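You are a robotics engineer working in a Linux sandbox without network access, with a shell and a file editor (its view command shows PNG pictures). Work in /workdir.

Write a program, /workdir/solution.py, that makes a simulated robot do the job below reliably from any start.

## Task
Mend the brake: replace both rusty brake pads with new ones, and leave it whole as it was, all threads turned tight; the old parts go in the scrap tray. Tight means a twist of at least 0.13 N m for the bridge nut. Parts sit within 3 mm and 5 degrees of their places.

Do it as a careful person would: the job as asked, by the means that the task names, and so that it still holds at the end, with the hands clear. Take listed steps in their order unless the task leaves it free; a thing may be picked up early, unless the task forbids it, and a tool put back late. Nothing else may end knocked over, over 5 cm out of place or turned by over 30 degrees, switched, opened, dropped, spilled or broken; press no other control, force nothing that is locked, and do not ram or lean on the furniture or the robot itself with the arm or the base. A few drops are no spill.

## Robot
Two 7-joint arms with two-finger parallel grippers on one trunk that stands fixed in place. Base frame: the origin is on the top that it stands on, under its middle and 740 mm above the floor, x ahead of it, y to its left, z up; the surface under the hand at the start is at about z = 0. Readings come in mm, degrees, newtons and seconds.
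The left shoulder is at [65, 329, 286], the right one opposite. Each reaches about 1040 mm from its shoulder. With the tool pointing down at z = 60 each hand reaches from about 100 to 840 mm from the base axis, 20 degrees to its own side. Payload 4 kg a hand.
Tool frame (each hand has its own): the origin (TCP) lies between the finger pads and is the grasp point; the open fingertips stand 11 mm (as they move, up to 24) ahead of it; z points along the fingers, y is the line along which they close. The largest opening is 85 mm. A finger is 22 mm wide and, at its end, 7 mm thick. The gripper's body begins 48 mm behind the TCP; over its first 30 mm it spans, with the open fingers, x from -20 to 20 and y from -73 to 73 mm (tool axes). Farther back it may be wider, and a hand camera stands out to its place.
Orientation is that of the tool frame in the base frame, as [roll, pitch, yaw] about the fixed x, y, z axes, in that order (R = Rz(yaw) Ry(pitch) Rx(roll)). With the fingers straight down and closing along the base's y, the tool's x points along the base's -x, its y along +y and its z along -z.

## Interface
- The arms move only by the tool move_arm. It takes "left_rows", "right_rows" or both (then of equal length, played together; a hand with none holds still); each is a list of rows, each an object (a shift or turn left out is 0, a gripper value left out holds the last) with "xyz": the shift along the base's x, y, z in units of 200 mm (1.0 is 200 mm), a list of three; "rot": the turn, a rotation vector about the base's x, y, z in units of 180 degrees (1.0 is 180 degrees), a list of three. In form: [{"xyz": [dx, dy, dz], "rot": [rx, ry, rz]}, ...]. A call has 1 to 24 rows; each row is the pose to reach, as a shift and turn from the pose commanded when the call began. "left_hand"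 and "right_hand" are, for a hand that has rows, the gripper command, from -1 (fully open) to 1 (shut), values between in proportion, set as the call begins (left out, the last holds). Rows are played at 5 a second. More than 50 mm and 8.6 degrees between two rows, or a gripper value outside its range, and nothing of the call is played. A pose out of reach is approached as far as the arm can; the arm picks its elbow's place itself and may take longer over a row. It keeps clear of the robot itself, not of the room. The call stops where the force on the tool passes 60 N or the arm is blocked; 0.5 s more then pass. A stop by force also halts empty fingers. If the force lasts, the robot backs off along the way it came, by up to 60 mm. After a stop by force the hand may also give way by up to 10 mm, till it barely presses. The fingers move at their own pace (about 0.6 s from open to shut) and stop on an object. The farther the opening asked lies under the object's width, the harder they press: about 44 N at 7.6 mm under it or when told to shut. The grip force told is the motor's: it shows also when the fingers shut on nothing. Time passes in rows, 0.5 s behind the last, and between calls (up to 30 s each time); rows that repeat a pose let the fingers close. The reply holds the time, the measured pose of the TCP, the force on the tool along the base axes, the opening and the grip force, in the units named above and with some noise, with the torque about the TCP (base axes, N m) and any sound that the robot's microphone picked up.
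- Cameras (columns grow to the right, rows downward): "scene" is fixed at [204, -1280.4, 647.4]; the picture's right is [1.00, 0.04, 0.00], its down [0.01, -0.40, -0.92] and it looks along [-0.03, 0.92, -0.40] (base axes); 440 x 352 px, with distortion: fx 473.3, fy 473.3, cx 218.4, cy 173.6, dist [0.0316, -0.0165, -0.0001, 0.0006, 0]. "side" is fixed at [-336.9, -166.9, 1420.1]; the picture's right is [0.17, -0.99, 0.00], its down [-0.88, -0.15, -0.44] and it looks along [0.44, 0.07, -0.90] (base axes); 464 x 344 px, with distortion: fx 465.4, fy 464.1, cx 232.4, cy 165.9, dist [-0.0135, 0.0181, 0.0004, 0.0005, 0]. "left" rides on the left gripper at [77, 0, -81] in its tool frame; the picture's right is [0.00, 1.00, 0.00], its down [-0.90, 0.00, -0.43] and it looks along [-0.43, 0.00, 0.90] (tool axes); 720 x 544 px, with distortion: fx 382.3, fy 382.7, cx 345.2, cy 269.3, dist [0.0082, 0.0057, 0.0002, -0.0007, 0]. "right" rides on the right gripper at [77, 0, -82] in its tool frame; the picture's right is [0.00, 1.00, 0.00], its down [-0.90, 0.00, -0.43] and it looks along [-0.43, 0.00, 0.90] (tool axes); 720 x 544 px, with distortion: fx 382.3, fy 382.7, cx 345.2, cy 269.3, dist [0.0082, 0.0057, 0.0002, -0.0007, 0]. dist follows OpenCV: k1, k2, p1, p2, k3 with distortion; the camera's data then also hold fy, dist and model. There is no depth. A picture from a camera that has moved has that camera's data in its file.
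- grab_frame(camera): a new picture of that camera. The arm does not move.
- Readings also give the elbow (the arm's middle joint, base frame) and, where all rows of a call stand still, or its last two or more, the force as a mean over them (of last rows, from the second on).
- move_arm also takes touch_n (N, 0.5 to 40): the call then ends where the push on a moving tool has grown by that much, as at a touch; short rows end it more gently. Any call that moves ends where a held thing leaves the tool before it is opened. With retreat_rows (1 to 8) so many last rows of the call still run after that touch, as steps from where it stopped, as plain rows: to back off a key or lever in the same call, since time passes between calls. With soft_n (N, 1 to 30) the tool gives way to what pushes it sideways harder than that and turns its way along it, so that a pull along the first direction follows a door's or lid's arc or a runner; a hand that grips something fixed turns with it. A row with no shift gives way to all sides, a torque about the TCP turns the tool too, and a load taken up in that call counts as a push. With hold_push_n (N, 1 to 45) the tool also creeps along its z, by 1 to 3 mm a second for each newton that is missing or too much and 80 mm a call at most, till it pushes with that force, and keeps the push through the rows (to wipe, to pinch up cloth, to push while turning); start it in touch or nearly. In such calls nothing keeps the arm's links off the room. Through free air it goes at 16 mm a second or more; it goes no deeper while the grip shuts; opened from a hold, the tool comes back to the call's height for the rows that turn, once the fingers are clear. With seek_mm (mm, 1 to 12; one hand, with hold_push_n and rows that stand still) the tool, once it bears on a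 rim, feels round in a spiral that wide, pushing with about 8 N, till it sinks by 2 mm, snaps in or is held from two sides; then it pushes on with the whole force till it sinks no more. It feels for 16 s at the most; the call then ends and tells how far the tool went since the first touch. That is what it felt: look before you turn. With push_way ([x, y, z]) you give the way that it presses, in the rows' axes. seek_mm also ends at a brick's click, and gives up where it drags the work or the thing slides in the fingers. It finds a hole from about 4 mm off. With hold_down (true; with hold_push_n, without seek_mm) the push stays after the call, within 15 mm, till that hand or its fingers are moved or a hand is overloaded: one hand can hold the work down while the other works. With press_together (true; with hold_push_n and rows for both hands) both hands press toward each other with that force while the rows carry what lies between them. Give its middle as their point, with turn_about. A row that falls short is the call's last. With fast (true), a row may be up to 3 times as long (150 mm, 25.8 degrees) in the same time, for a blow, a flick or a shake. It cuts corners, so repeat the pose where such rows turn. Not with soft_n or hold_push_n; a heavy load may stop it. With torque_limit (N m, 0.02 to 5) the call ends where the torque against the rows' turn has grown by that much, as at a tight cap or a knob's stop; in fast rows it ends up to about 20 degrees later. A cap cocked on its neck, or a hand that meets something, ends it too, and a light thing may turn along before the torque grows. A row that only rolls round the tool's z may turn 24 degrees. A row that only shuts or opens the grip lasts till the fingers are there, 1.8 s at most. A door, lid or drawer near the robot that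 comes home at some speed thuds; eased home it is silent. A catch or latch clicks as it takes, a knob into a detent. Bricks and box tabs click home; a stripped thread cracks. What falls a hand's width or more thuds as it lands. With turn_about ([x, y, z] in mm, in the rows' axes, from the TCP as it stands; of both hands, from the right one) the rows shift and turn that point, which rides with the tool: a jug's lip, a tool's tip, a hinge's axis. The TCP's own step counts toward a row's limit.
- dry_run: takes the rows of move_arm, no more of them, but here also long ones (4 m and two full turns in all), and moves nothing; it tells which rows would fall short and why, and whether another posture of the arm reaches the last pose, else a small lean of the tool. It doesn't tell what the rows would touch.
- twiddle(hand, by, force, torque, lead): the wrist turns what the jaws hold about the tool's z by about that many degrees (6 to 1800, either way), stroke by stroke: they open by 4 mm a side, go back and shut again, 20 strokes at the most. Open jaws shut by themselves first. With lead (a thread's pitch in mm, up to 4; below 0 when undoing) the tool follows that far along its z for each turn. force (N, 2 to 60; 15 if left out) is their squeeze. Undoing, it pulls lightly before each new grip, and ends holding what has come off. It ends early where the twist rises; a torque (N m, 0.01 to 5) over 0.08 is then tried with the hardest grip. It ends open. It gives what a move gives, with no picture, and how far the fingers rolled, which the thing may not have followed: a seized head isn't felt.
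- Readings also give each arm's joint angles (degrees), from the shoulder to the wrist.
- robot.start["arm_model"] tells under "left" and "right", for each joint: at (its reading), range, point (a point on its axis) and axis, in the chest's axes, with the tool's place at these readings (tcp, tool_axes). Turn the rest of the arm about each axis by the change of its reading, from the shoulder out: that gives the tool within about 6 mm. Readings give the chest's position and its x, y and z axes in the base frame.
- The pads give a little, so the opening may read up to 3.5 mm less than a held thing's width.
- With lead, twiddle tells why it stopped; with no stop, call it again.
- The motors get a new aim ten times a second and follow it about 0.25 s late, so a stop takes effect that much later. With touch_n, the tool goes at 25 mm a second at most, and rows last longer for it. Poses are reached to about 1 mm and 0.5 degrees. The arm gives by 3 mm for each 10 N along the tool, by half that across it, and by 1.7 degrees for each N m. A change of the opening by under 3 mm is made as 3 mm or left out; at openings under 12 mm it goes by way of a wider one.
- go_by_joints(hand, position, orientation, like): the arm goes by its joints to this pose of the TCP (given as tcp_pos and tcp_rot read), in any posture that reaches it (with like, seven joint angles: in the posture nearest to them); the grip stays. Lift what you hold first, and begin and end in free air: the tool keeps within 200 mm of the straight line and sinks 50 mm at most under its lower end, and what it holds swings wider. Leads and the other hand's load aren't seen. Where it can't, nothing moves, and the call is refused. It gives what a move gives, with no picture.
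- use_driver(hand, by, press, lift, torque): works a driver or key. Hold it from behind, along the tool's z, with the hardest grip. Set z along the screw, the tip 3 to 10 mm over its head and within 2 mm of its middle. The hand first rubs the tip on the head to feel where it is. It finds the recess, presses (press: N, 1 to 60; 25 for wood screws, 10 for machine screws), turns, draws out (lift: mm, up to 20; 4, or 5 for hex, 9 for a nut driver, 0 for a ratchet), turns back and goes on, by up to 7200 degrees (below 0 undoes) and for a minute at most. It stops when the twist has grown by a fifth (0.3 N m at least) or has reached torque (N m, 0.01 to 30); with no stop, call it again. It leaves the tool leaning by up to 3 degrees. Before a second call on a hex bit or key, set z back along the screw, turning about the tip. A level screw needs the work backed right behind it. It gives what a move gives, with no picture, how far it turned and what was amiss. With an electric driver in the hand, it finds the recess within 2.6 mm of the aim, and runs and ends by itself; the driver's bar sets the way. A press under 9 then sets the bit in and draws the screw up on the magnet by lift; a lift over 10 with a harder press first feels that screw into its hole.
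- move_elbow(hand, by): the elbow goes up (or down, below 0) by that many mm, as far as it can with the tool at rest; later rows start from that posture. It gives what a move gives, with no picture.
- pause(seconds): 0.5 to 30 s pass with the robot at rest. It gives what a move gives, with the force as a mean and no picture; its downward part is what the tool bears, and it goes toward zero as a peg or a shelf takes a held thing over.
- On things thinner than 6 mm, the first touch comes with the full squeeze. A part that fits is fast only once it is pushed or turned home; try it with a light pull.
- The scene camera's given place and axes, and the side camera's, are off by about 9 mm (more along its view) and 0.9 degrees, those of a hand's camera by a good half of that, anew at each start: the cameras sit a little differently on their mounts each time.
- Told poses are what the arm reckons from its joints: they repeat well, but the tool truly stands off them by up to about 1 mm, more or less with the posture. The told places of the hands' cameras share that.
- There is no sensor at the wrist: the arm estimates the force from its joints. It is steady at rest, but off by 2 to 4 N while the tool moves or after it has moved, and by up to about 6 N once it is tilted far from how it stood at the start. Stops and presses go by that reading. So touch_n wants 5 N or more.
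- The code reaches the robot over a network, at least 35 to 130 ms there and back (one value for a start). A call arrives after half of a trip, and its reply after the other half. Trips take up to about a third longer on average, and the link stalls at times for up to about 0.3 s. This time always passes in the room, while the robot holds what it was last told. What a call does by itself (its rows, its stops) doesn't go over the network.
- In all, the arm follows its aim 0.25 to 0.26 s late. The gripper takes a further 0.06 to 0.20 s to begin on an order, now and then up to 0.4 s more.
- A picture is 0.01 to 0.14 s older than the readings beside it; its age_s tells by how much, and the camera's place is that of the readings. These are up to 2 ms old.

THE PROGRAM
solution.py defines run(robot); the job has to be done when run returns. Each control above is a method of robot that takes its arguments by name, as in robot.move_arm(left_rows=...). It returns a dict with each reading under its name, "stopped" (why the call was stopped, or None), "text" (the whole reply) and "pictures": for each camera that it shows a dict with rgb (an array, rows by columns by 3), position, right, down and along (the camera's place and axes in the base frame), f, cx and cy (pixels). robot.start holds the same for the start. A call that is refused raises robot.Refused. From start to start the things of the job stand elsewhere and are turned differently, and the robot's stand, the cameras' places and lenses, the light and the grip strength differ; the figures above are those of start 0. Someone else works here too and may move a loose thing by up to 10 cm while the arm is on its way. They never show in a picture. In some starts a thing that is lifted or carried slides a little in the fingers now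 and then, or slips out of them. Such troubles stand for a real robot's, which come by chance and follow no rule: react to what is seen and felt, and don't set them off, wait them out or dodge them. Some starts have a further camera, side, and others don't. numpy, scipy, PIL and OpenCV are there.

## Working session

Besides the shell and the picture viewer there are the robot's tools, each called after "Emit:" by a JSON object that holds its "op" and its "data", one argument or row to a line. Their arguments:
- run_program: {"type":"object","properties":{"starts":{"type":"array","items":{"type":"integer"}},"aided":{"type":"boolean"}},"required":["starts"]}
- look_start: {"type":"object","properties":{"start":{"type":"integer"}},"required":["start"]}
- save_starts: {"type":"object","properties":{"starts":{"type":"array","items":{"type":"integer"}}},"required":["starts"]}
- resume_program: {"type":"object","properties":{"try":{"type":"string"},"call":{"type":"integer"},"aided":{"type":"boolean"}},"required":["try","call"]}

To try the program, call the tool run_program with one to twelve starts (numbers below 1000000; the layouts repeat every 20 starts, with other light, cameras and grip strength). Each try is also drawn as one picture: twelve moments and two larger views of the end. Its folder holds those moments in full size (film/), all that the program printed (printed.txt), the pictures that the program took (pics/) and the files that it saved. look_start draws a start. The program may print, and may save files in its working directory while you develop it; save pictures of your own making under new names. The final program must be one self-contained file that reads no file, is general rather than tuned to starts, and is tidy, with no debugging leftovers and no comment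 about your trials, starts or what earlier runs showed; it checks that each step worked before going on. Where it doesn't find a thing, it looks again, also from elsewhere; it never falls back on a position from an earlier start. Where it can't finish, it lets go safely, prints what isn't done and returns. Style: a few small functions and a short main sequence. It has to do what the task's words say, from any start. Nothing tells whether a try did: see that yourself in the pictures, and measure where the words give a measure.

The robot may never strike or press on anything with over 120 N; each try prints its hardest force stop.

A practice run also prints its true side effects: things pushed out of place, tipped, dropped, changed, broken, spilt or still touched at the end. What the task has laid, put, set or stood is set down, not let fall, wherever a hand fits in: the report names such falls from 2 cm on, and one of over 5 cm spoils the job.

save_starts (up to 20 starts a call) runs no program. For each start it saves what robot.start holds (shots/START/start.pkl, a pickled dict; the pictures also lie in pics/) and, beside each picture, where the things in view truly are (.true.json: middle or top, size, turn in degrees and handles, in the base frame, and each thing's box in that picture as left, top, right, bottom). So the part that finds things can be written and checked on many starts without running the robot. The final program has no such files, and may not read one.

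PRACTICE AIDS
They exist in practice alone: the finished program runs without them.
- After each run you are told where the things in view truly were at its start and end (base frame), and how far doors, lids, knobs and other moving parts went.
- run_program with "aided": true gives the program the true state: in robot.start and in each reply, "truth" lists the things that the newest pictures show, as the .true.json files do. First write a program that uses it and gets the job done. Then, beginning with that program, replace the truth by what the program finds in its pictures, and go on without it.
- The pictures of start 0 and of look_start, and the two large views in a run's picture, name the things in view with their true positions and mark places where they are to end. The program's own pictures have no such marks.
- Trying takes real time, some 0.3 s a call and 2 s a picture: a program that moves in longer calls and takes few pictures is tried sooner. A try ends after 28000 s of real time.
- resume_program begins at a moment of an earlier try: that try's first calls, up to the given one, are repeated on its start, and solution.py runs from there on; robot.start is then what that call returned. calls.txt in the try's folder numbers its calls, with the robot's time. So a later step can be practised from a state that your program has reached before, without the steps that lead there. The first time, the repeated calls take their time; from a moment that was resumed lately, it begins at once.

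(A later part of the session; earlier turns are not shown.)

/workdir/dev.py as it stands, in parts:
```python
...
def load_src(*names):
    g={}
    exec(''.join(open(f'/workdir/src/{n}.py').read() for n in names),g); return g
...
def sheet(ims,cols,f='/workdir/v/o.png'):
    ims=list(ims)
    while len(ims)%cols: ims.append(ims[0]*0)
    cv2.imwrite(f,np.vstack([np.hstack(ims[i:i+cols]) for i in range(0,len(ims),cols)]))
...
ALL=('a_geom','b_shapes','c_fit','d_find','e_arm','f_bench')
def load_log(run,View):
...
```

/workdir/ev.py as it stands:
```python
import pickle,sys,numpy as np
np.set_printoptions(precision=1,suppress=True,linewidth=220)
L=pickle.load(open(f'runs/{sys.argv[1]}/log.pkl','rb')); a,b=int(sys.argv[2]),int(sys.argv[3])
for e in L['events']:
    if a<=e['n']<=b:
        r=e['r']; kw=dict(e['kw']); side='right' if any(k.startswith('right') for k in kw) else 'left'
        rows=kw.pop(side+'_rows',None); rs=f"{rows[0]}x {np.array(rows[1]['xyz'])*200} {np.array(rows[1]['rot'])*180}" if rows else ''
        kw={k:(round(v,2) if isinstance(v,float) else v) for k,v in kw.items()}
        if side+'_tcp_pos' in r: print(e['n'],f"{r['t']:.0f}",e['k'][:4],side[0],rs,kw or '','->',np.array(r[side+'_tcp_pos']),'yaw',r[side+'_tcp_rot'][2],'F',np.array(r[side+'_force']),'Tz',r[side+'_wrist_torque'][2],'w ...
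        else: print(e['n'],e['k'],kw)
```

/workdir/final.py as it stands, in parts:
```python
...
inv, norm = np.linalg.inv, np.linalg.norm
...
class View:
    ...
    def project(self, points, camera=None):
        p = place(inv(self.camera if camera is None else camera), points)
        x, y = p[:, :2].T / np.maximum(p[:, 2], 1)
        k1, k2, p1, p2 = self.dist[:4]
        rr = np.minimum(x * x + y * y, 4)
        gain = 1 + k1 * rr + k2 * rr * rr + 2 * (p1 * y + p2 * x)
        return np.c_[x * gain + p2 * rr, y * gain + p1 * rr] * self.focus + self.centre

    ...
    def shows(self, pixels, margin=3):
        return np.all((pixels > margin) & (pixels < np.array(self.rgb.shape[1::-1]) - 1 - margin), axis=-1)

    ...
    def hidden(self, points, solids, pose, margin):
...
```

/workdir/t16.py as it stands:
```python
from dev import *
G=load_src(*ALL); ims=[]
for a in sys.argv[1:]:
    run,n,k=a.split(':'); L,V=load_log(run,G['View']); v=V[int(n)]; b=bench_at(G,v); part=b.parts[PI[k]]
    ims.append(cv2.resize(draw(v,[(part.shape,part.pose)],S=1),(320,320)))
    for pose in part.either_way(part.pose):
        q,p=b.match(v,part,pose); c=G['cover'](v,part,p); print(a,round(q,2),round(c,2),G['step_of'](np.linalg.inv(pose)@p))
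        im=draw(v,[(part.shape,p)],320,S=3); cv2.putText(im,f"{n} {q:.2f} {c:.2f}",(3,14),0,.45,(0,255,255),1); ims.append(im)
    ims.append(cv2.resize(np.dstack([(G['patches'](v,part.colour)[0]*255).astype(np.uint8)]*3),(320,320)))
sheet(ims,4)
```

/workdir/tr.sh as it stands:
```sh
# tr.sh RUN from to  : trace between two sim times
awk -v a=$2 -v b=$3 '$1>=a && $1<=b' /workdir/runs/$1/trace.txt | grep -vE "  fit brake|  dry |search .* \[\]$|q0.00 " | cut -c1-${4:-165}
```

```bash
cd /workdir && sh tr.sh 016_start6 520 720 170; sh tr.sh 016_start15 440 500 170 | grep -i "sits\|insert\|choose"; sh tr.sh 016_start17 440 520 170 | grep -i "sits\|insert\|choose"
```

```text
542 #312   !! the left tool went since the first touch: [-1.2, 2.5, 0.2]
547 #316   load new pad q0.86 [ 0.  -2.6  0.2 -2.5 -0.  -0. ] err [ 1.4 -0.9  3.4] 0.0
548 #318   load new pad q0.83 [ 0.  -1.5  0.1 -1.2 -0.   0. ] err [ 2.  -0.5  3.8] 0.2 TILT 3
570 #323   !! the left tool went since the first touch: [2.3, 0.5, -0.7]
573 #327   load new pad q0.78 [ 0.  -3.5  0.  -2.4 -0.   0. ] err [ 6.4 -0.2  3.1] -0.8 TILT 7
574 #329   load new pad q0.77 [-0.  -2.7  0.1 -2.2  0.  -0. ] err [ 7.7 -0.5  2.9] -0.8 TILT 10
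595 #334   !! the left tool went since the first touch: [0.1, 1.2, -2.3]
598 #336 ** the new pad does not go into its seat
608 #343 choose left new pad w24 rest0>0 lean 0>20 twist -47 72 [-141  150  354] [-240  180    0] cpu 35
613 #345   load new pad q0.39 [ 0.  0.  0. -0.  0.  0.] err [9.1 4.2 1.5] -0.0 TILT 19
619 #351   fit new pad z121 q0.37 err [-11.   -7.9  27. ] 0.2 TILT 90
619 #351 ** the new pad is not where it was
636 #359   search new pad at [-240  180  399] [(1.33, '[-0.3 -0.3  0.3] rest1 TILT 90'), (1.33, '[-0.3 -0.3  0.4] rest1 TILT 90')]
639 #365 measure new pad 1.38 [-231  161    7] err [-0.7  0.2  0. ] rest1 TILT 90
647 #371 choose left new pad w24 rest1>0 lean 20>70 twist 39 -96 [-231  161    7] [-300  280    0] cpu 40
650 #373   fit new pad z137 q0.80 err [-0.5 -0.5  0.1] rest1 TILT 90
651 #375   fit new pad z68 q0.83 err [-1.  -0.5  0.2] rest1 TILT 90
656 #379   took new pad 24.1 [ 0.7  1.8 -0.1]
660 #382   load new pad q0.77 [ 0.  -0.3 -0.9 -0.2 -0.  -0. ] err [-1.7 -0.9  0. ] rest1 TILT 90
665 #384   load new pad q0.71 [ 0.   0.   0.2  0.1 -0.  -0. ] err [-0.1 -0.2 -1.5] 0.3
672 #390   fit new pad z100 q0.59 err [-1.2  1.  -0.1] -0.4
682 #393 choose left new pad w5 rest0>0 lean 0>0 twist -139 -21 [-301  279    0] [  0  12 111] cpu 43
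686 #395   fit new pad z181 q0.89 err [ 0.2  0.7 -0.1] -0.1
687 #397   fit new pad z112 q0.72 err [ 0.7  1.3 -0.2] -0.3
691 #401   took new pad 4.8 [ 0.2  1.9 -2.5]
696 #404   load new pad q0.72 [ 0.7  0.2  0.4  0.  -0.6 -0. ] err [ 1.2  1.5 -0.3] -0.3
699 #406   load new pad q0.68 [ 0.6 -0.1 -7.  -0.  -0.5  0. ] err [-0.5  1.2 -0. ] -0.2
701 #408   load new pad q0.64 [ 0.   0.  -0.1 -0.  -0.  -0. ] err [-0.7  1.8 -0.3] 0.3
707 #412 inserted new pad 110.8 [ 1.3  0.7 -0.5]
709 #415   sits new pad True [0.61, 0.55, 0.51] err [0.2 0.6 0.3] 0.2
709 #415 ===== mount clip cpu 45
715 #418 choose left clip w20 rest0>0 lean 0>0 twist -68 -24 [-138  301    0] [  0   0 154] cpu 45
717 #420   fit clip z136 q0.92 err [-0.4  0.1 -0.2] -0.1
718 #422   fit clip z65 q0.85 err [-0.   0.4 -0.3] -0.1
451 #250 choose left new pad w5 rest0>0 lean 30>30 twist -8 -29 [233 -46   8] [  0 -12 111] cpu 24
475 #269 inserted new pad 111.2 [-1.7  1.7  0.3]
477 #272   sits new pad False [0.62, 0.71, 0.6] err [-0.9  0.8 -0. ] -0.0
489 #278 choose left new pad w5 rest0>0 lean 0>0 twist -17 -17 [  0 -12 111] [  0 -12 111] cpu 28
464 #255 choose left new pad w5 rest0>0 lean 15>15 twist -23 -22 [283  96   8] [  0 -12 111] cpu 25
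488 #274 inserted new pad 110.7 [ 1.7 -0.4 -2.2]
490 #277   sits new pad False [0.67, 0.53, 0.78] err [0.4 0.2 0.1] -0.8
501 #283 choose left new pad w5 rest0>0 lean 0>0 twist -17 -17 [  0 -12 111] [  0 -12 111] cpu 29
```

```bash
cd /workdir && ls runs/016_start13 runs/016_start13/film; python3 ev.py 016_start13 641 648; python3 ev.py 016_start13 716 728; cat runs/016_start13/printed.txt | head -40
```

```text
runs/016_start13:
calls.txt
film
film.png
log.pkl
pics
printed.txt
solution.py
trace.txt

runs/016_start13/film:
00_0s.png
01_57s.png
02_93s.png
03_160s.png
04_222s.png
05_363s.png
06_499s.png
07_724s.png
08_847s.png
09_1042s.png
10_1218s.png
11_1448s.png
641 dry_run {}
642 1011 move l 11x [-404.3 -311.7  110. ] [ 0.1 -0.   0.2] {'left_hand': -1.0} -> [ 17.9   0.2 400.4] yaw -90.1 F [0.6 0.1 1. ] Tz -0.01 w 85.2 
643 grab_frame {'camera': 'left'}
644 dry_run {}
645 1017 move l 21x [ 548.5  331.8 -105.4] [ -0.   -0.1 171.8] {'left_hand': -1.0} -> [549.7 321.9 297.4] yaw 76.7 F [0.3 0.1 1.9] Tz 0.15 w 85.2 stopped in row 21 (left hand): the force
646 1018 move l 1x [0. 0. 0.] [0. 0. 0.] {'left_hand': -1.0} -> [549.2 321.5 297.6] yaw 76.7 F [0.3 0.  1.9] Tz 0.14 w 85.2 
647 1018 move l 1x [0. 0. 0.] [0. 0. 0.] {'touch_n': 20} -> [549.2 321.5 297.6] yaw 76.7 F [0.4 0.  2. ] Tz 0.15 w 85.2 
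648 1019 move l 2x [ 0.   0.  82.4] [0. 0. 0.]  -> [542.7 317.7 372.2] yaw 75.8 F [-19.4  -4.  -12.1] Tz -0.66 w 83.1 
716 1076 move l 3x [-100.7    1.     1. ] [ 0.1 -0.   0. ] {'left_hand': -1.0} -> [425.9 335.6 290.3] yaw -90.2 F [ 0.4 -0.5  0.4] Tz 0.09 w 85.2 
717 grab_frame {'camera': 'left'}
718 dry_run {}
719 dry_run {}
720 1080 move l 7x [156.1 282.4  -0.3] [-0.1  0.3  0. ] {'left_hand': -1.0} -> [556.5 601.8 291.9] yaw -91.7 F [-33.4 -17.2   5.7] Tz -0.99 w 82.5 
721 1080 move l 1x [0. 0. 0.] [0. 0. 0.] {'left_hand': -1.0} -> [556.5 601.7 292. ] yaw -91.6 F [-33.3 -17.    6. ] Tz -0.98 w 82.5 
722 1081 move l 1x [0. 0. 0.] [0. 0. 0.] {'touch_n': 20} -> [556.5 601.7 292.1] yaw -91.6 F [-33.2 -16.9   6. ] Tz -0.98 w 82.5 
723 1082 move l 2x [ 0.   0.  87.9] [-0. -0. -0.]  -> [553.3 619.5 332. ] yaw -91.1 F [-4.2 -2.8  2.1] Tz -0.12 w 84.8 stopped in row 2 (left hand): the force 
724 1085 go_b l  {'hand': 'left', 'position': [310, 200, 450], 'orientation': [180, 0, -25], 'like': [30, 0, 0, 85, 0, 95, 0]} -> [543.7 585.1 341.4] yaw -77.9 F [-1.3  1.2 -0.3] Tz -0.08 w 81.3 stopped (left hand): the arm was blocked
725 1085 move l 1x [ 0.   0.  38.6] [-0.  0. -0.]  -> [542.1 584.4 342.2] yaw -78.2 F [0.6 0.1 0.6] Tz -0.02 w 81.3 stopped in row 1 (left hand): the arm wa
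726 1088 go_b l  {'hand': 'left', 'position': [310, 200, 450], 'orientation': [180, 0, -25], 'like': [30, 0, 0, 85, 0, 95, 0]} -> [534.1 554.5 347.9] yaw -72.6 F [1.  0.4 0.8] Tz -0.12 w 81.3 stopped (left hand): the arm was blocked
727 dry_run {}
728 1091 move l 12x [-214.6 -514.8   52.1] [  7.1  -5.5 -17.2] {'left_hand': -1.0} -> [318.8  39.6 399.7] yaw -90.1 F [-0.2  0.5  0.1] Tz 0.0 w 85.2 
417 the rusty pad slipped out of the fingers
435 the fingers did not shut squarely on the rusty pad
472 the rusty pad slipped out of the fingers
531 the rusty pad is not yet in the tray
914 the bridge nut is not where it was
1017 the left arm did not get to [566. 332. 295.]
1080 the left arm did not get to [582. 618. 290.]
1197 the bridge nut is not where it was
1448 the brake is mended
```

Emit:
{"op": "look_start", "data": {
  "start": 13
}}

```text
t: 0.0
left_tcp_pos: [456.5, -56.1, 399.4]
left_tcp_rot: [-180.0, 0.0, 180.0]
left_force: [0.0, 0.0, 0.0]
left_wrist_torque: [0.0, 0.0, -0.01]
left_gripper_width: 85.2
left_gripper_force: 0.1
left_joint angles: [43.0, 36.7, -3.2, 37.6, 1.9, 105.8, 135.0]
left_elbow: [248.0, 163.0, 623.0]
right_tcp_pos: [404.5, -498.7, 351.9]
right_tcp_rot: [180.0, 0.0, 179.9]
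right_force: [0.0, 0.1, -0.1]
right_wrist_torque: [-0.03, 0.01, 0.0]
right_gripper_width: 85.2
right_gripper_force: 0.0
right_joint angles: [1.1, 10.3, 33.7, 88.2, -5.7, 83.2, -147.2]
right_elbow: [139.2, -335.1, 698.9]
chest position: [-0.1, 0.0, 285.8]
chest axes: [[1.0, -0.0004, 0.0], [0.0004, 1.0, 0.0], [0.0, 0.0, 1.0]]
pictures: runs/017_start13/pics/000_scene.png, runs/017_start13/pics/000_right.png, runs/017_start13/pics/000_left.png, runs/017_start13/pics/000_side.png
```

View /workdir/runs/016_start13/film.png

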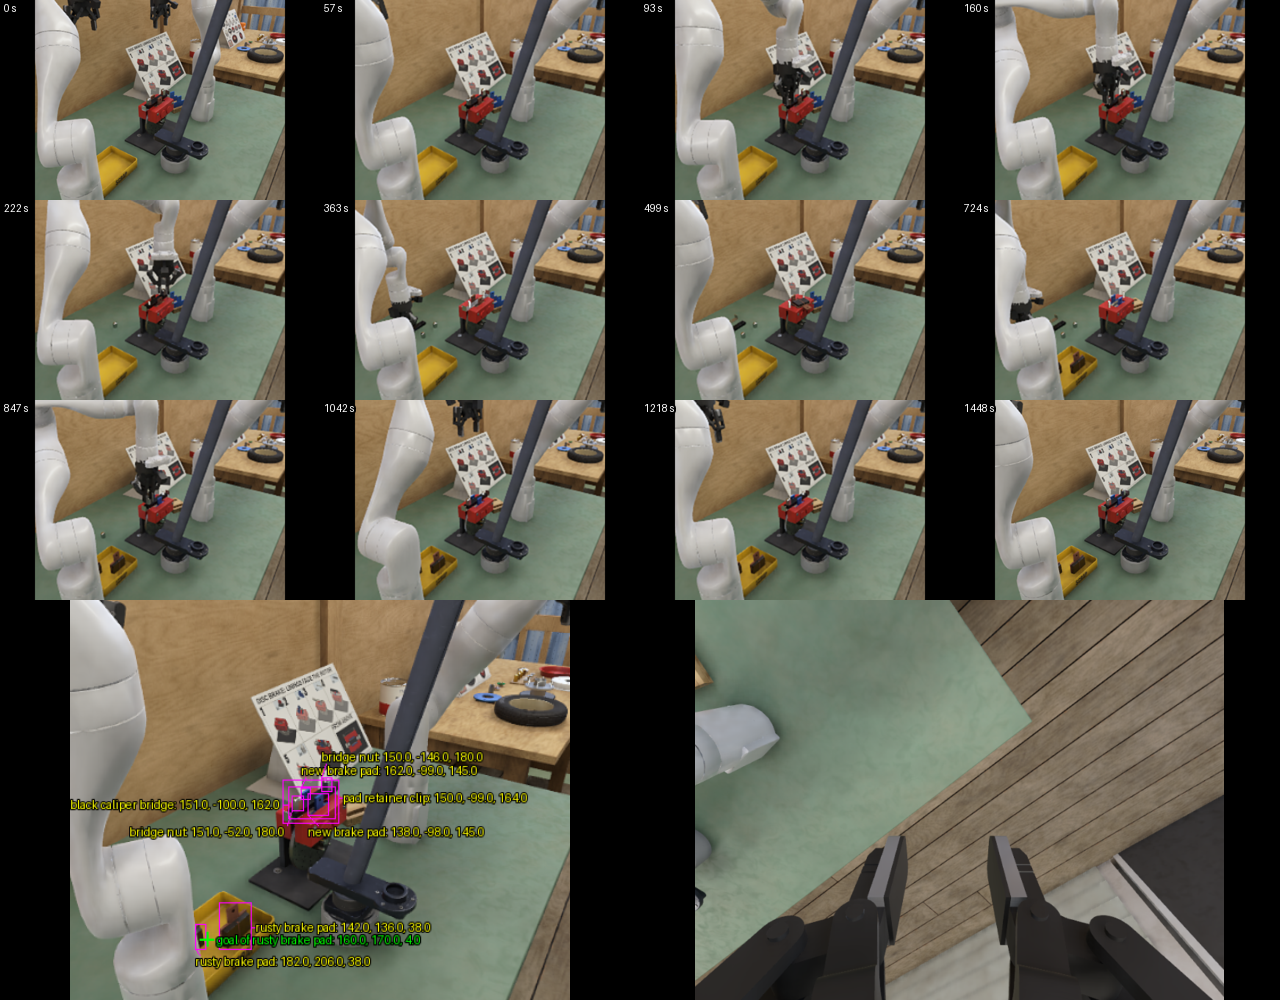

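```bash
cd /workdir && cat dev.py && ls shots | head -30 && ls runs | tr '\n' ' '
```

```text
import pickle,glob,sys,os,json
import numpy as np,cv2
np.set_printoptions(precision=2,suppress=True,linewidth=200)
def load_src(*names):
    g={}
    exec(''.join(open(f'/workdir/src/{n}.py').read() for n in names),g); return g
class FakeArm: pass
def cam_pose(c):
    T=np.eye(4); T[:3,:3]=np.array([c['right'],c['down'],c['along']]).T; T[:3,3]=c['position']
    u,_,v=np.linalg.svd(T[:3,:3]); T[:3,:3]=u@v; return T
def load_run(run,View):
    L=pickle.load(open(f'/workdir/runs/{run}/log.pkl','rb'))
    fs=[f for f in sorted(glob.glob(f'/workdir/runs/{run}/pics/*.png')) if '/000_' not in f]
    arms={}; out=[]
    for l,f in zip(L,fs):
        a=arms.get(l['side'])
        if a is None: a=arms[l['side']]=FakeArm(); a.mount=np.linalg.inv(l['T'])@cam_pose(l['cam']); a.told=a.mount.copy()
        a.pose=l['T']; a.opening=l['w']
        pic=dict(l['cam'],rgb=cv2.imread(f)[...,::-1]); v=View(pic,a); v.l=l; v.raw=pic['rgb']; v.f=f; out.append(v)
    return out
def draw(v,items,crop=None,S=2,size=None):
    im=cv2.resize(np.ascontiguousarray(v.raw[...,::-1]),None,fx=S,fy=S,interpolation=cv2.INTER_CUBIC); allp=[]
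    for shape,pose in items:
        pts,n,t=v.outline(shape,pose); px=v.project(pts@pose[:3,:3].T+pose[:3,3]); allp.append(px)
        for p in px: cv2.circle(im,tuple(np.round(((p+.5)*S-.5)*16).astype(int)),14,(255,255,0),-1,cv2.LINE_AA,4)
    if crop:
        p=np.vstack(allp); c=(p.min(0)+p.max(0))/2 if len(p) else np.array([360,272]); h=int((np.ptp(p,axis=0).max()/2+15)*S) if len(p) else 200
        im=cv2.resize(cv2.getRectSubPix(im,(2*h,2*h),tuple(map(float,c*S))),(crop,crop),interpolation=cv2.INTER_AREA)
    return im
def sheet(ims,cols,f='/workdir/v/o.png'):
    ims=list(ims)
    while len(ims)%cols: ims.append(ims[0]*0)
    cv2.imwrite(f,np.vstack([np.hstack(ims[i:i+cols]) for i in range(0,len(ims),cols)]))
def bundle(G,groups,make,d,dspread,reaches=(6,4,3,2,2),mount=True,pspread=(3,3,0,0,0,2),noise=(.4,.4,.4,.06,.06,.06)):
    """groups: list of [pose, views]; make(d)->shape. Fits dims, group poses, mounts, per view noise"""
    from scipy.spatial import cKDTree
    moved,place=G['moved'],G['place']
    d=np.array(d,float); d0=d.copy(); dspread=np.array(dspread,float)
    arms=list({id(v.arm):v.arm for _,vs in groups for v in vs}.values())
    allv=[(gi,v) for gi,(_,vs) in enumerate(groups) for v in vs]
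    K=len(d); n=K+6*len(arms)+6*len(groups)+6*len(allv)
    sc=np.r_[dspread,np.tile((5,5,5,1,1,1) if mount else (0,)*6,len(arms)),np.tile(pspread,len(groups)),np.tile(noise,len(allv))]
    x=np.zeros(n); m0=[a.mount.copy() for a in arms]; p0=[g[0].copy() for g in groups]; t0=[v.tool.copy() for _,v in allv]
    for reach in reaches:
        S=make(d); Sd=[make(d+.1*np.eye(K)[k]) for k in range(K)]
        J=[];r=[];w=[]
        for vi,(gi,v) in enumerate(allv):
            P=groups[gi][0]; pts,nr,tg,cl=v.edges(S,P,reach)
            if len(pts)==0: continue
            f=lambda p,P=P,C=v.camera:((v.project(place(P,p),C)-tg)*nr).sum(1)
            r0=f(pts); j=np.zeros((len(pts),n))
            # derivative of each point by dims: from the segment it lies on
            allp=np.vstack([s.points for s in S if s.tint is not None]); own=np.concatenate([[i]*len(s.points) for i,s in enumerate(S) if s.tint is not None])
            segs=[];off=0
            for s in S:
                if s.tint is None: continue
                lp=cv2.convexHull(v.project(place(P,s.points)).astype(np.float32),returnPoints=False)[:,0]+off; off+=len(s.points); segs+=list(zip(lp,np.roll(lp,-1)))
            segs=np.array(segs); A,Bq=allp[segs[:,0]],allp[segs[:,1]]
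            t=(((pts[:,None]-A)*(Bq-A)).sum(2)/(((Bq-A)**2).sum(1)+1e-9)).clip(0,1); e=np.linalg.norm(A+t[...,None]*(Bq-A)-pts[:,None],axis=2); b=e.argmin(1); t=t[np.arange(len(b)),b][:,None]
            for k in range(K):
                if dspread[k]:
                    ap=np.vstack([s.points for s in Sd[k] if s.tint is not None]); j[:,k]=(f(ap[segs[b,0]]*(1-t)+ap[segs[b,1]]*t)-r0)/.1
            ai=[id(a) for a in arms].index(id(v.arm))
            for k in range(6):
                E=moved(.05*np.eye(6)[k])
                j[:,K+6*ai+k]=(f(pts,C=v.camera@E)-r0)/.05
                j[:,K+6*len(arms)+6*gi+k]=(f(pts,P=P@E)-r0)/.05
                j[:,K+6*len(arms)+6*len(groups)+6*vi+k]=(f(pts,C=v.tool@E@v.arm.mount)-r0)/.05
            J.append(j);r.append(r0);w.append(cl)
        J=np.vstack(J);r=np.concatenate(r);w=np.concatenate(w); fr=np.flatnonzero(sc); J=J[:,fr]; ch=np.zeros(len(fr))
        for width in np.geomspace(reach,reach/4,5):
            W=J.T*w/(1+((r+J@ch)/width)**2)**2
            ch=-np.linalg.solve(W@J+np.diag(sc[fr]**-2.),W@r+x[fr]/sc[fr]**2)
        x[fr]+=ch; d=d0+x[:K]
        for i,a in enumerate(arms): a.mount=m0[i]@moved(x[K+6*i:K+6*i+6])
        o=K+6*len(arms)
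        for i,g in enumerate(groups): g[0]=p0[i]@moved(x[o+6*i:o+6*i+6])
        o+=6*len(groups)
        for i,(_,v) in enumerate(allv): v.tool=t0[i]@moved(x[o+6*i:o+6*i+6])
    e=r+J@ch
    print('dims',d,'inl',np.mean(np.abs(e)<1).round(2),'med',np.median(np.abs(e)).round(2))
    for (_,v),t in zip(allv,t0): v.fixed=v.tool; v.tool=t
    return d,x[o:].reshape(-1,6)
def truth(v,name,near=None):
    L=[t for t in v.l['truth'] if t['name']==name]
    if not L: return None
    t=min(L,key=lambda t:0 if near is None else np.linalg.norm(np.array(t['centre'])-near))
    a=np.radians(t['yaw']); T=np.eye(4); T[:2,:2]=[[np.cos(a),-np.sin(a)],[np.sin(a),np.cos(a)]]; T[:3,3]=[*t['centre'][:2],t['foot_top_z'][0]]; return T
ALL=('a_geom','b_shapes','c_fit','d_find','e_arm','f_bench')
def load_log(run,View):
    L=pickle.load(open(f'/workdir/runs/{run}/log.pkl','rb'))
    fs=[f for f in sorted(glob.glob(f'/workdir/runs/{run}/pics/*.png')) if '/000_' not in f]; fs.sort(key=lambda f:int(f.split('/')[-1].split('_')[0]))
    V={}
    class Lazy(dict):
        def __missing__(s,n):
            l,f=V[n]; a=FakeArm(); a.mount=l['mount']; a.pose=l['T']; a.opening=l['w']; a.calibrated=True
            pic=dict(l['cam'],rgb=cv2.imread(f)[...,::-1]); v=View(pic,a); v.l=l; v.raw=pic['rgb']; v.f=f; v.n=n; return v
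    for l,f in zip(L['views'],fs): V[l['n']]=(l,f)
    return L,Lazy()
def shapes(G): return {'brake':G['STAND'],'scrap tray':G['TRAY'],'bridge':G['BRIDGE'],'clip':G['CLIP'],'bridge nut':G['NUT'],'rusty pad':G['pad_shape'](G['ANY']),'new pad':G['pad_shape'](G['BLUE'])}
def fit_image(G,V,f,size=390,pose=None):
    S=shapes(G); v=V[f['n']]; v.hiders[1:]=[(S[n],p) for n,p in f['hiders'] if n!='scrap tray']
    im=draw(v,[(S[f['name']],f['pose'] if pose is None else pose)],size,S=3); cv2.putText(im,f"{v.f.split('/')[3]} #{f['n']} q{f['q']:.2f}",(3,14),0,.5,(0,255,255),1); return im
def fake_bench(G):
    b=G['Bench'].__new__(G['Bench']); A=G['Arm']; G['Arm']=lambda *a:FakeArm()
    class R: start={}
    b.__init__(R); G['Arm']=A; return b
def centre(G,part,pose):
    p=G['corners'](part.shape); return G['place'](pose,(p.min(0)+p.max(0))/2)
def bench_at(G,v):
    b=fake_bench(G); b.arm=v.arm; v.arm.load=None
    for p,(known,pose,h) in zip(b.parts,v.l['parts']):
        if pose is not None:
            p.put(pose,{'stand':b.stand,'arm':v.arm,None:None}[h]); p.known=known
            if h=='arm': v.arm.load=p
    return b
PI=dict(stand=0,tray=1,bridge=2,clip=3,nut0=4,nut1=5,old0=6,old1=7,new0=8,new1=9)
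0
1
10
11
12
13
14
15
16
17
18
19
2
3
4
5
6
7
8
9
002_start0 003_start0 004_start0 005_start0 006_start0 007_start0 008_start4 008_start6 009_start1 009_start10 009_start2 009_start3 009_start5 009_start7 009_start8 009_start9 010_start0 010_start6 011_start0 011_start1 011_start4 011_start6 012_start0 012_start1 012_start2 012_start3 012_start4 012_start5 012_start6 012_start7 013_start10 013_start11 013_start13 013_start14 013_start15 013_start2 013_start3 013_start4 013_start6 013_start7 013_start8 013_start9 014_start0 014_start10 014_start13 014_start14 014_start15 014_start17 014_start5 014_start6 015_start0 015_start12 015_start13 016_start12 016_start13 016_start15 016_start16 016_start17 016_start19 016_start6 017_start13 
```

```bash
cd /workdir && cat > t17.py <<'E'
from dev import *
G=load_src(*ALL); ims=[]
for run in sys.argv[1:]:
    L,V=load_log(run,G['View']); S=L['views'][-1]['parts'][0][1]
    xs,ys=np.meshgrid(np.arange(-800,800,4),np.arange(700,-500,-4)); P=G['place'](S,np.c_[xs.ravel(),ys.ravel(),0*xs.ravel()])
    acc=[]
    ls=[l for l in L['views'] if l['T'][2,3]>330]; ls=ls[::max(1,len(ls)//14)]
    for l in ls:
        v=V[l['n']]; px=v.project(P); ok=(G['place'](np.linalg.inv(v.camera),P)[:,2]>100)&v.shows(px)&~v.hidden(P,*v.hiders[0],2)
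        c=np.full((len(P),3),np.nan); c[ok]=v.raw[px[ok,1].astype(int),px[ok,0].astype(int)]; acc.append(c)
    im=np.nan_to_num(np.nanmedian(acc,0)).reshape(*xs.shape,3).astype(np.uint8)[...,::-1].copy()
    for y in (0,400,500): cv2.line(im,(0,(700-y)//4),(30,(700-y)//4),(0,255,255)); cv2.line(im,(185,(700-y)//4),(215,(700-y)//4),(0,255,255))
    o=G['place'](np.linalg.inv(S),[(0,0,0),(65,329,0),(65,-329,0)])
    for p in o: cv2.circle(im,(int((p[0]+800)/4),int((700-p[1])/4)),5,(255,0,255),2)
    cv2.putText(im,f"{run} {S[0,3]:.0f} {S[1,3]:.0f} {G['yaw_of'](S):.0f}",(3,14),0,.45,(0,255,255),1); ims.append(im)
sheet(ims,3)
E
python3 t17.py 016_start13 016_start19 016_start6 016_start12 016_start15 016_start16 016_start17 015_start0 2>&1 | grep -v Warn | tail -3
```

```text
  im=np.nan_to_num(np.nanmedian(acc,0)).reshape(*xs.shape,3).astype(np.uint8)[...,::-1].copy()
```

View /workdir/v/o.png

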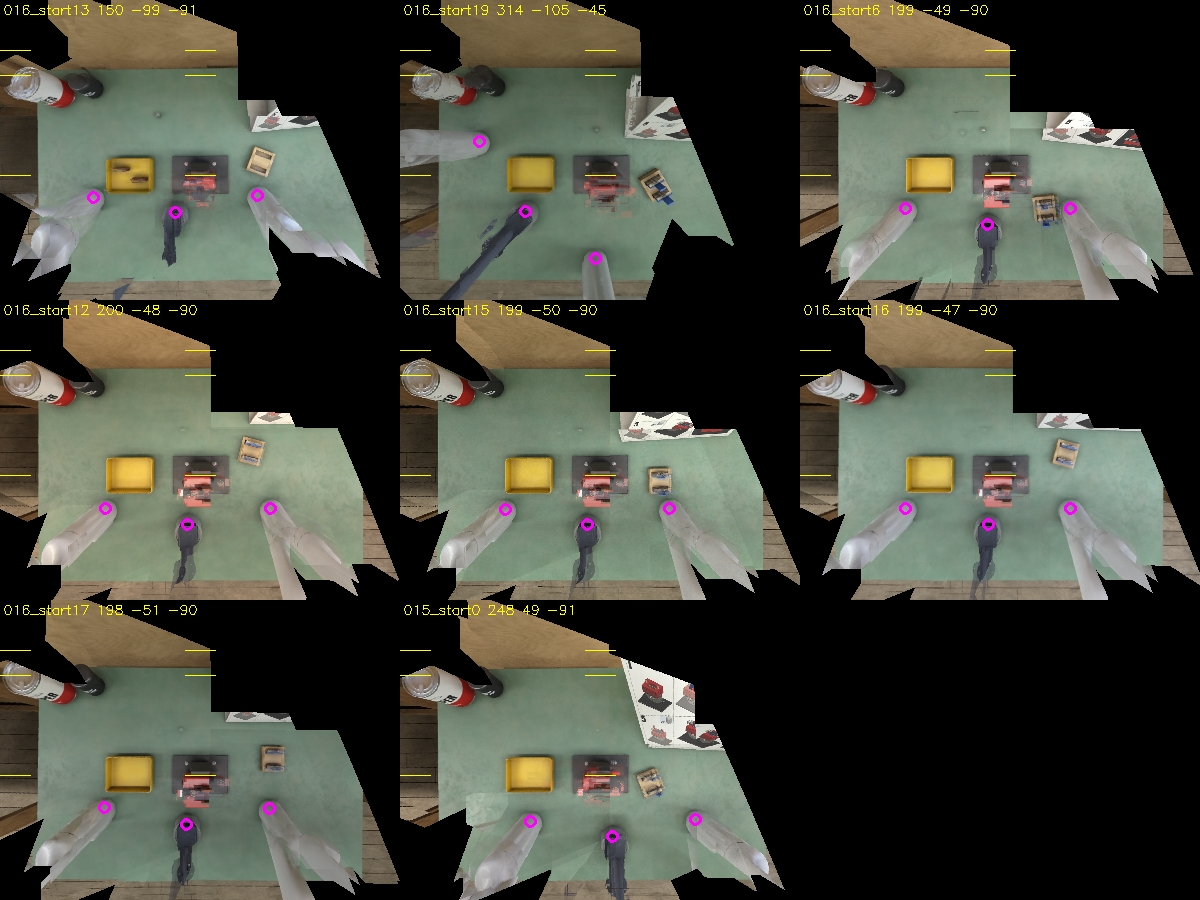

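```bash
cd /workdir && sh tr.sh 016_start6 440 545 170; python3 ev.py 016_start6 303 314 | cut -c1-200; echo; sh tr.sh 016_start19 400 640 150 | grep -v "search\|fit " | head -50
```

```text
446 #250   took rusty pad 24.1 [ 2.1  0.  -0.7]
450 #253   load rusty pad q0.67 [-0.2  1.4 -0.5  2.   0.1 -0. ] err [ 1.2 -0.2  0.3] 0.4
453 #255   load rusty pad q0.74 [-0.5  1.2  2.2  0.2  0.2  0. ] err [ 0.9 -0.3  1.7] -0.1 TILT 2
453 #255   fit scrap tray z138 q0.72 err [ 3.4 -0.4 -0.2] -0.1
459 #261   fit rusty pad z129 q0.64 err [-1.  -0.2  0.1] -0.3
459 #261 ===== mount new pad cpu 27
464 #265 choose left new pad w5 rest0>0 lean 30>30 twist 11 -28 [ 175 -153    7] [  0 -12 111] cpu 28
468 #267   fit new pad z192 q0.83 err [-0.3  0.6 -0. ] 0.1
469 #269   fit new pad z121 q0.82 err [-0.4  0.5  0. ] 0.2
474 #273   took new pad 5.2 [ 0.8  1.8 -2.7]
478 #276   load new pad q0.73 [ 0.  -0.2  0.3 -0.1  0.  -0. ] err [-0.9  0.5 -0. ] 0.3
480 #278   load new pad q0.75 [ 0.1 -0.2 -7.6 -0.1 -0.1 -0. ] err [-0.3  0.8 -1.7] 0.1
482 #280   load new pad q0.74 [-0.  0.  0.  0.  0.  0.] err [-0.8  1.  -1.6] -0.4
488 #284 inserted new pad 109.4 [-0.2  1.3  4.5]
491 #287   sits new pad True [0.73, 0.6, 0.46] err [-1.2  1.2  0.1] 0.3
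491 #287 ===== mount new pad cpu 30
497 #291 choose left new pad w24 rest0>0 lean 30>30 twist -104 91 [170 -95   8] [  0  12 111] cpu 32
502 #293   fit new pad z192 q0.76 err [ 0.6  0.  -0. ] 0.4
503 #295   fit new pad z121 q0.77 err [0.5 0.2 0. ] 0.1
508 #299   took new pad 24.1 [ 0.9  1.6 -1.2]
511 #302   load new pad q0.85 [ 0.   0.5 -4.2 -0.3 -0.   0. ] err [ 1.2  1.4 -4. ] 0.1
518 #305   load new pad q0.77 [ 0.  -2.9  7.9 -0.9 -0.   0. ] err [ 0.7 -0.2  3.5] 0.1
519 #307   load new pad q0.75 [ 0.  -0.6  0.1 -0.5 -0.   0. ] err [ 0.7 -0.3  3.9] 0.1
542 #312   !! the left tool went since the first touch: [-1.2, 2.5, 0.2]
303 516 move l 21x [ 93.1 154.6   4. ] [  0.2  -0.  158.3]  -> [200.6 -65.  312.4] yaw -15.2 F [ 1.3  0.4 -4.9] Tz 0.02 w 24.1 
304 518 move l 4x [  9.2  16.  -58.4] [ 0.2  0.  15.6]  -> [210.3 -48.7 253.5] yaw 0.0 F [-0.2  1.6 -3.7] Tz 0.05 w 24.1 
305 grab_frame {'camera': 'left'}
306 519 move l 1x [ -1.9  -0.8 -24.2] [-0.2  1.1  0.1]  -> [208.7 -49.6 229.9] yaw 0.1 F [ 1.6  1.5 -3.8] Tz -0.03 w 24.1 
307 grab_frame {'camera': 'left'}
308 520 move l 1x [-0.5 -0.3 -2.6] [0.1 0.4 0.1]  -> [208.2 -50.4 227.1] yaw 0.1 F [ 1.5  2.1 -4.4] Tz -0.04 w 24.1 
309 521 move l 1x [-0.   0.5  0.2] [-0.  -0.1  0.1]  -> [208.2 -50.3 227.4] yaw 0.1 F [ 1.4  2.1 -4.4] Tz -0.04 w 24.1 
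310 524 move l 13x [  0.    0.  -50.1] [0. 0. 0.] {'touch_n': 6} -> [208.8 -49.4 184.9] yaw 0.0 F [ 2.4  0.6 -1.4] Tz -0.08 w 24.1 stopped in row 13 (left hand): the force
311 525 move l 2x [ 0.   0.  -7.6] [0. 0. 0.] {'touch_n': 6} -> [208.7 -49.4 184.9] yaw 0.0 F [ 0.5  0.6 -1.1] Tz 0.01 w 24.1 stopped in row 2 (left hand): the force 
312 542 move l 3x [0. 0. 0.] [0. 0. 0.] {'hold_push_n': 8, 'seek_mm': 3, 'push_way': [0, 0, -1]} -> [207.8 -46.9 185.1] yaw -0.7 F [-4.3 -5.8  1.8] Tz 0.3 w 24.1 
313 543 move l 2x [ 0.   0.  -7.8] [0. 0. 0.] {'touch_n': 6} -> [207.9 -47.  185. ] yaw -0.4 F [-0.1  0.4 -2.6] Tz 0.05 w 24.1 stopped in row 2 (left hand): the force 
314 546 move l 13x [ 0.   0.  51.3] [0. 0. 0.] {'touch_n': 15} -> [208.3 -47.3 236.4] yaw -0.3 F [ 2.4  0.6 -5.8] Tz 0.07 w 24.1 

414 #243   load bridge nut q0.45 [-0.   0.   0.9 -0.  -0.   0. ] err [ 0.  -0.1 -0.1] -0.1
414 #244 choose left bridge nut w17 rest0>0 lean 0>0 twist 105 -6 [ 47   0 236] [-90 180   0] cpu 25
419 #246   load bridge nut q0.50 [-0.  -0.   1.1  0.   0.  -0. ] err [-0.7  0.4  0.6] -0.4
426 #252 ** the bridge nut is not where it was
449 #266 measure bridge nut 0.81 [-402  330   18] err [-130.3  329.5    5.4] rest1
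455 #272 measure bridge nut 0.80 [-415  327    0] err [-130.1  332.6    0. ] 4.0
465 #281 measure bridge nut 0.98 [-87 181   0] err [ 2.1 -1.7  0. ] 3.6
469 #287 measure bridge nut 0.34 [  16 -310    9] err [-329.9 -382.1   -3.4] rest1
474 #293 measure bridge nut 0.00 [-262 -156    1] err [-358.6 -119.6    0.4] -16.0
490 #308 measure bridge nut 0.76 [-412  328    0] err [-127.1  331.1    0. ] 14.2
499 #317 measure bridge nut 0.52 [59 49  8] err [ -38.8 -148.4    7.5] -15.0
509 #326 measure bridge nut 0.52 [-64 -19 163] err [-129.8 -169.   150.6] rest1
516 #341 measure bridge nut 0.38 [-427 -220    0] err [-521.6  -50.2    0. ] -23.8
520 #353 measure bridge nut 0.39 [-428 -222    0] err [-523.3  -50.3    0. ] -23.9
520 #353 ===== park bridge cpu 42
527 #358 choose left bridge w22 rest0>0 lean 0>0 twist 16 -16 [  0   0 156] [-70 250   0] cpu 42
537 #366   took bridge 21.9 [ 1.  -0.3 -0.2]
540 #369   load bridge q0.74 [-0.3 -0.1  0.6 -0.  -0.3  0.1] err [-0.2  0.9  0.8] -0.3
543 #371   load bridge q0.73 [ 0.1 -0.1 -0.1 -0.   0.2  0. ] err [0.  0.7 0.4] -0.3
551 #377 ===== park clip cpu 44
556 #382 choose left clip w20 rest0>0 lean 0>0 twist 18 -29 [  0   0 154] [-80 320   0] cpu 44
565 #390   took clip 20.1 [ 0.7 -0.5  0.5]
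568 #393   load clip q0.91 [-0.2 -0.1 -0.1  0.   0.5 -0.1] err [-0.8  0.4 -0.2] 0.4
572 #395   load clip q0.74 [ 1.4 -0.1 -0.2  0.   0.  -0.1] err [ 0.5 -0.3 -0.6] -0.4
579 #401 ===== scrap rusty pad cpu 46
587 #404 choose left rusty pad w5 rest0>0 lean 0>0 twist 17 22 [  0 -12 111] [-234   36    4] cpu 49
595 #412   took rusty pad 4.8 [0.4 0.5 1. ]
599 #415   load rusty pad q0.80 [-0.8 -0.2 -7.  -0.1  0.1 -0. ] err [-2.1  1.1 -0.9] 0.6
602 #417   load rusty pad q0.82 [ 1.4 -0.  -0.1 -0.  -1.5 -0. ] err [-1.4  1.3 -0.9] 0.1
609 #423 ===== scrap rusty pad cpu 51
616 #426 choose left rusty pad w5 rest0>0 lean 15>15 twist 12 19 [  0  12 111] [-301   37    4] cpu 55
626 #434   took rusty pad 4.8 [ 0.2 -1.4  0.3]
631 #437   load rusty pad q0.78 [ 1.2  0.1 -1.7  0.  -1.   0.1] err [-1.   0.8  2.3] -0.4
635 #439   load rusty pad q0.85 [ 1.   0.1 -1.3  0.  -1.4  0. ] err [-1.1  1.2  0.6] 0.2
```

```bash
cd /workdir && python3 t16.py 016_start13:542:nut1 016_start13:555:nut1; grep -h "fit bridge nut" runs/01[56]*/trace.txt | awk '{print $6,$7}' | tr -d 'zq' | awk '$1<150' | sort -k2 -n | head -20 | tr '\n' ';'
```

```text
016_start13:542:nut1 0.0 0.0 [ 0. -0.  0.  0.  0. -0.]
67 0.00;77 0.31;76 0.32;138 0.35;68 0.46;79 0.48;78 0.50;138 0.56;77 0.61;137 0.62;79 0.62;137 0.63;77 0.63;137 0.65;138 0.66;77 0.66;138 0.67;137 0.68;77 0.68;78 0.68;Traceback (most recent call last):
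  File "/workdir/t16.py", line 4, in <module>
    run,n,k=a.split(':'); L,V=load_log(run,G['View']); v=V[int(n)]; b=bench_at(G,v); part=b.parts[PI[k]]
                                                         ~^^^^^^^^
  File "/workdir/dev.py", line 96, in __missing__
    l,f=V[n]; a=FakeArm(); a.mount=l['mount']; a.pose=l['T']; a.opening=l['w']; a.calibrated=True
        ~^^^
KeyError: 555
```

```bash
cd /workdir && sh tr.sh 016_start19 640 900 150 | grep -v "search" | head -48; python3 t16.py 016_start13:542:nut1 016_start19:252:nut1
```

```text
642 #445   fit rusty pad z132 q0.55 err [-0.2  0.3  0.1] 0.7
642 #445 ===== mount new pad cpu 56
649 #449 choose left new pad w5 rest0>0 lean 15>15 twist 49 21 [197 -12   0] [  0 -12 111] cpu 59
652 #451   fit new pad z184 q0.72 err [-1.4  0.7 -8. ] 0.5
653 #453   fit new pad z112 q0.60 err [-3.6  0.9 -8. ] -0.5
658 #457   took new pad 4.8 [ 0.3  0.1 -0.4]
662 #460   load new pad q0.75 [ 2.8 -0.4  8.1 -0.1 -0.6 -0.1] err [-1.5  0.8  0.3] -0.5
665 #462   load new pad q0.85 [ 0.6 -0.  -0.   0.  -0.4  0. ] err [-0.8  0.9  0.1] -0.3
666 #464   load new pad q0.79 [ 0.1 -0.   0.2 -0.   0.3 -0. ] err [-1.3  0.8 -0.4] 0.2
683 #469   !! the left tool went since the first touch: [-3.0, 2.3, 0.0] | stopped in row 3 (left hand): it sank and bears again, or is held from two 
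688 #473   load new pad q0.80 [ 0.4  0.   0.1  0.  -0.5  0. ] err [-0.2  0.8  1.1] -0.5
690 #475   load new pad q0.82 [-0.1 -0.1 -0.3 -0.   0.  -0. ] err [-0.6  0.6  0.3] -0.4
713 #480   !! the left tool went since the first touch: [-1.9, 1.0, 0.1]
718 #484   load new pad q0.85 [ 0.4  0.  -0.2  0.  -0.4  0. ] err [-0.2  1.4  0. ] 0.3
720 #486   load new pad q0.82 [ 0.  -0.  -0.4  0.  -0.   0. ] err [-0.4  0.6 -0.3] -0.4
734 #492   !! the left tool went since the first touch: [1.2, 2.1, -0.1] | stopped in row 3 (left hand): it sank and bears again, or is held from two 
738 #494 ** the new pad does not go into its seat
746 #501 choose left new pad w5 rest0>0 lean 0>13 twist -2 85 [-129  154  353] [-220  240    0] cpu 63
750 #503   load new pad q0.71 [-0.1  0.  -0.1  0.  -0.4  0. ] err [-1.2 -0.6 -0.5] -0.5
756 #509   fit new pad z116 q0.77 err [-0.4 -0.3 -0.1] -0.3
765 #512 choose left new pad w5 rest0>0 lean 0>0 twist 70 18 [-219  241    0] [  0 -12 111] cpu 65
768 #514   fit new pad z180 q0.71 err [-0.1 -0.5 -0.1] -0.3
769 #516   fit new pad z112 q0.79 err [-0.2 -0.5 -0.1] -0.4
774 #520   took new pad 4.8 [ 0.9 -0.8  1.7]
777 #523   load new pad q0.73 [ 0.1  0.1 -0.3  0.1 -0.6  0. ] err [-0.2 -0.4 -0.6] -0.3
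781 #525   load new pad q0.77 [ 0.1  0.1  0.   0.  -0.7  0. ] err [-0.8  0.  -0.2] 0.2
782 #527   load new pad q0.79 [ 0.1 -0.1 -0.2 -0.  -0.5 -0. ] err [-0.4  1.1 -0.1] 0.3
791 #533 inserted new pad 111.1 [ 1.9 -0.3  0. ]
793 #536   sits new pad True [0.76, 0.45, 0.6] err [-1.   0.2 -0.2] 0.3
793 #536 ===== mount new pad cpu 67
822 #550 calibrated right [ 77.54   6.21 -84.15 -19.94 -19.98  88.18] err [0.5 0.3 0. ] 0.3
822 #551 choose right new pad w5 rest0>0 lean 0>0 twist -16 93 [230 -62   0] [  0  12 111] cpu 69
827 #553   fit new pad z182 q0.40 err [  1.2 -11.9  -8. ] -0.5
827 #553 ** the new pad is not where it was
843 #567 measure new pad 1.51 [221 -54   8] err [ 0.7 -0.1  0. ] -0.8
850 #570 choose right new pad w5 rest0>0 lean 0>0 twist -18 93 [221 -54   8] [  0  12 111] cpu 74
853 #572   fit new pad z189 q0.74 err [-0.   0.2 -0. ] -0.7
854 #574   fit new pad z119 q0.64 err [-0.1  0.3 -0.1] -0.5
859 #578   took new pad 4.8 [-1.3  0.3 -0.4]
862 #581   load new pad q0.88 [-1.4  0.1  0.   0.   1.1 -0. ] err [-1.2  0.3  0.6] 0.4
868 #583   load new pad q0.79 [ 0.4 -0.   0.  -0.1 -0.3 -0. ] err [ 1.   0.  -0.6] 0.1
869 #585   load new pad q0.67 [ 1.3 -0.1 -0.6 -0.1 -1.  -0. ] err [ 0.2 -0.2 -0.8] 0.5
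875 #589 inserted new pad 110.3 [0.  1.  1.2]
877 #592   sits new pad True [0.78, 0.59, 0.47] err [-0.2  0.5  0.1] 0.3
877 #592 ===== mount clip cpu 76
885 #595 choose right clip w20 rest0>0 lean 0>0 twist -102 -99 [-80 320   0] [  0   0 154] cpu 76
888 #597   fit clip z135 q0.92 err [-0.8  0.7 -0. ] 0.1
890 #599   fit clip z65 q0.88 err [-0.9  0.7 -0.1] 0.1
016_start13:542:nut1 0.0 0.0 [ 0. -0.  0.  0.  0. -0.]
016_start19:252:nut1 0.3 0.64 [ 0.12 -1.77 -0.    0.    0.   -0.09]
```

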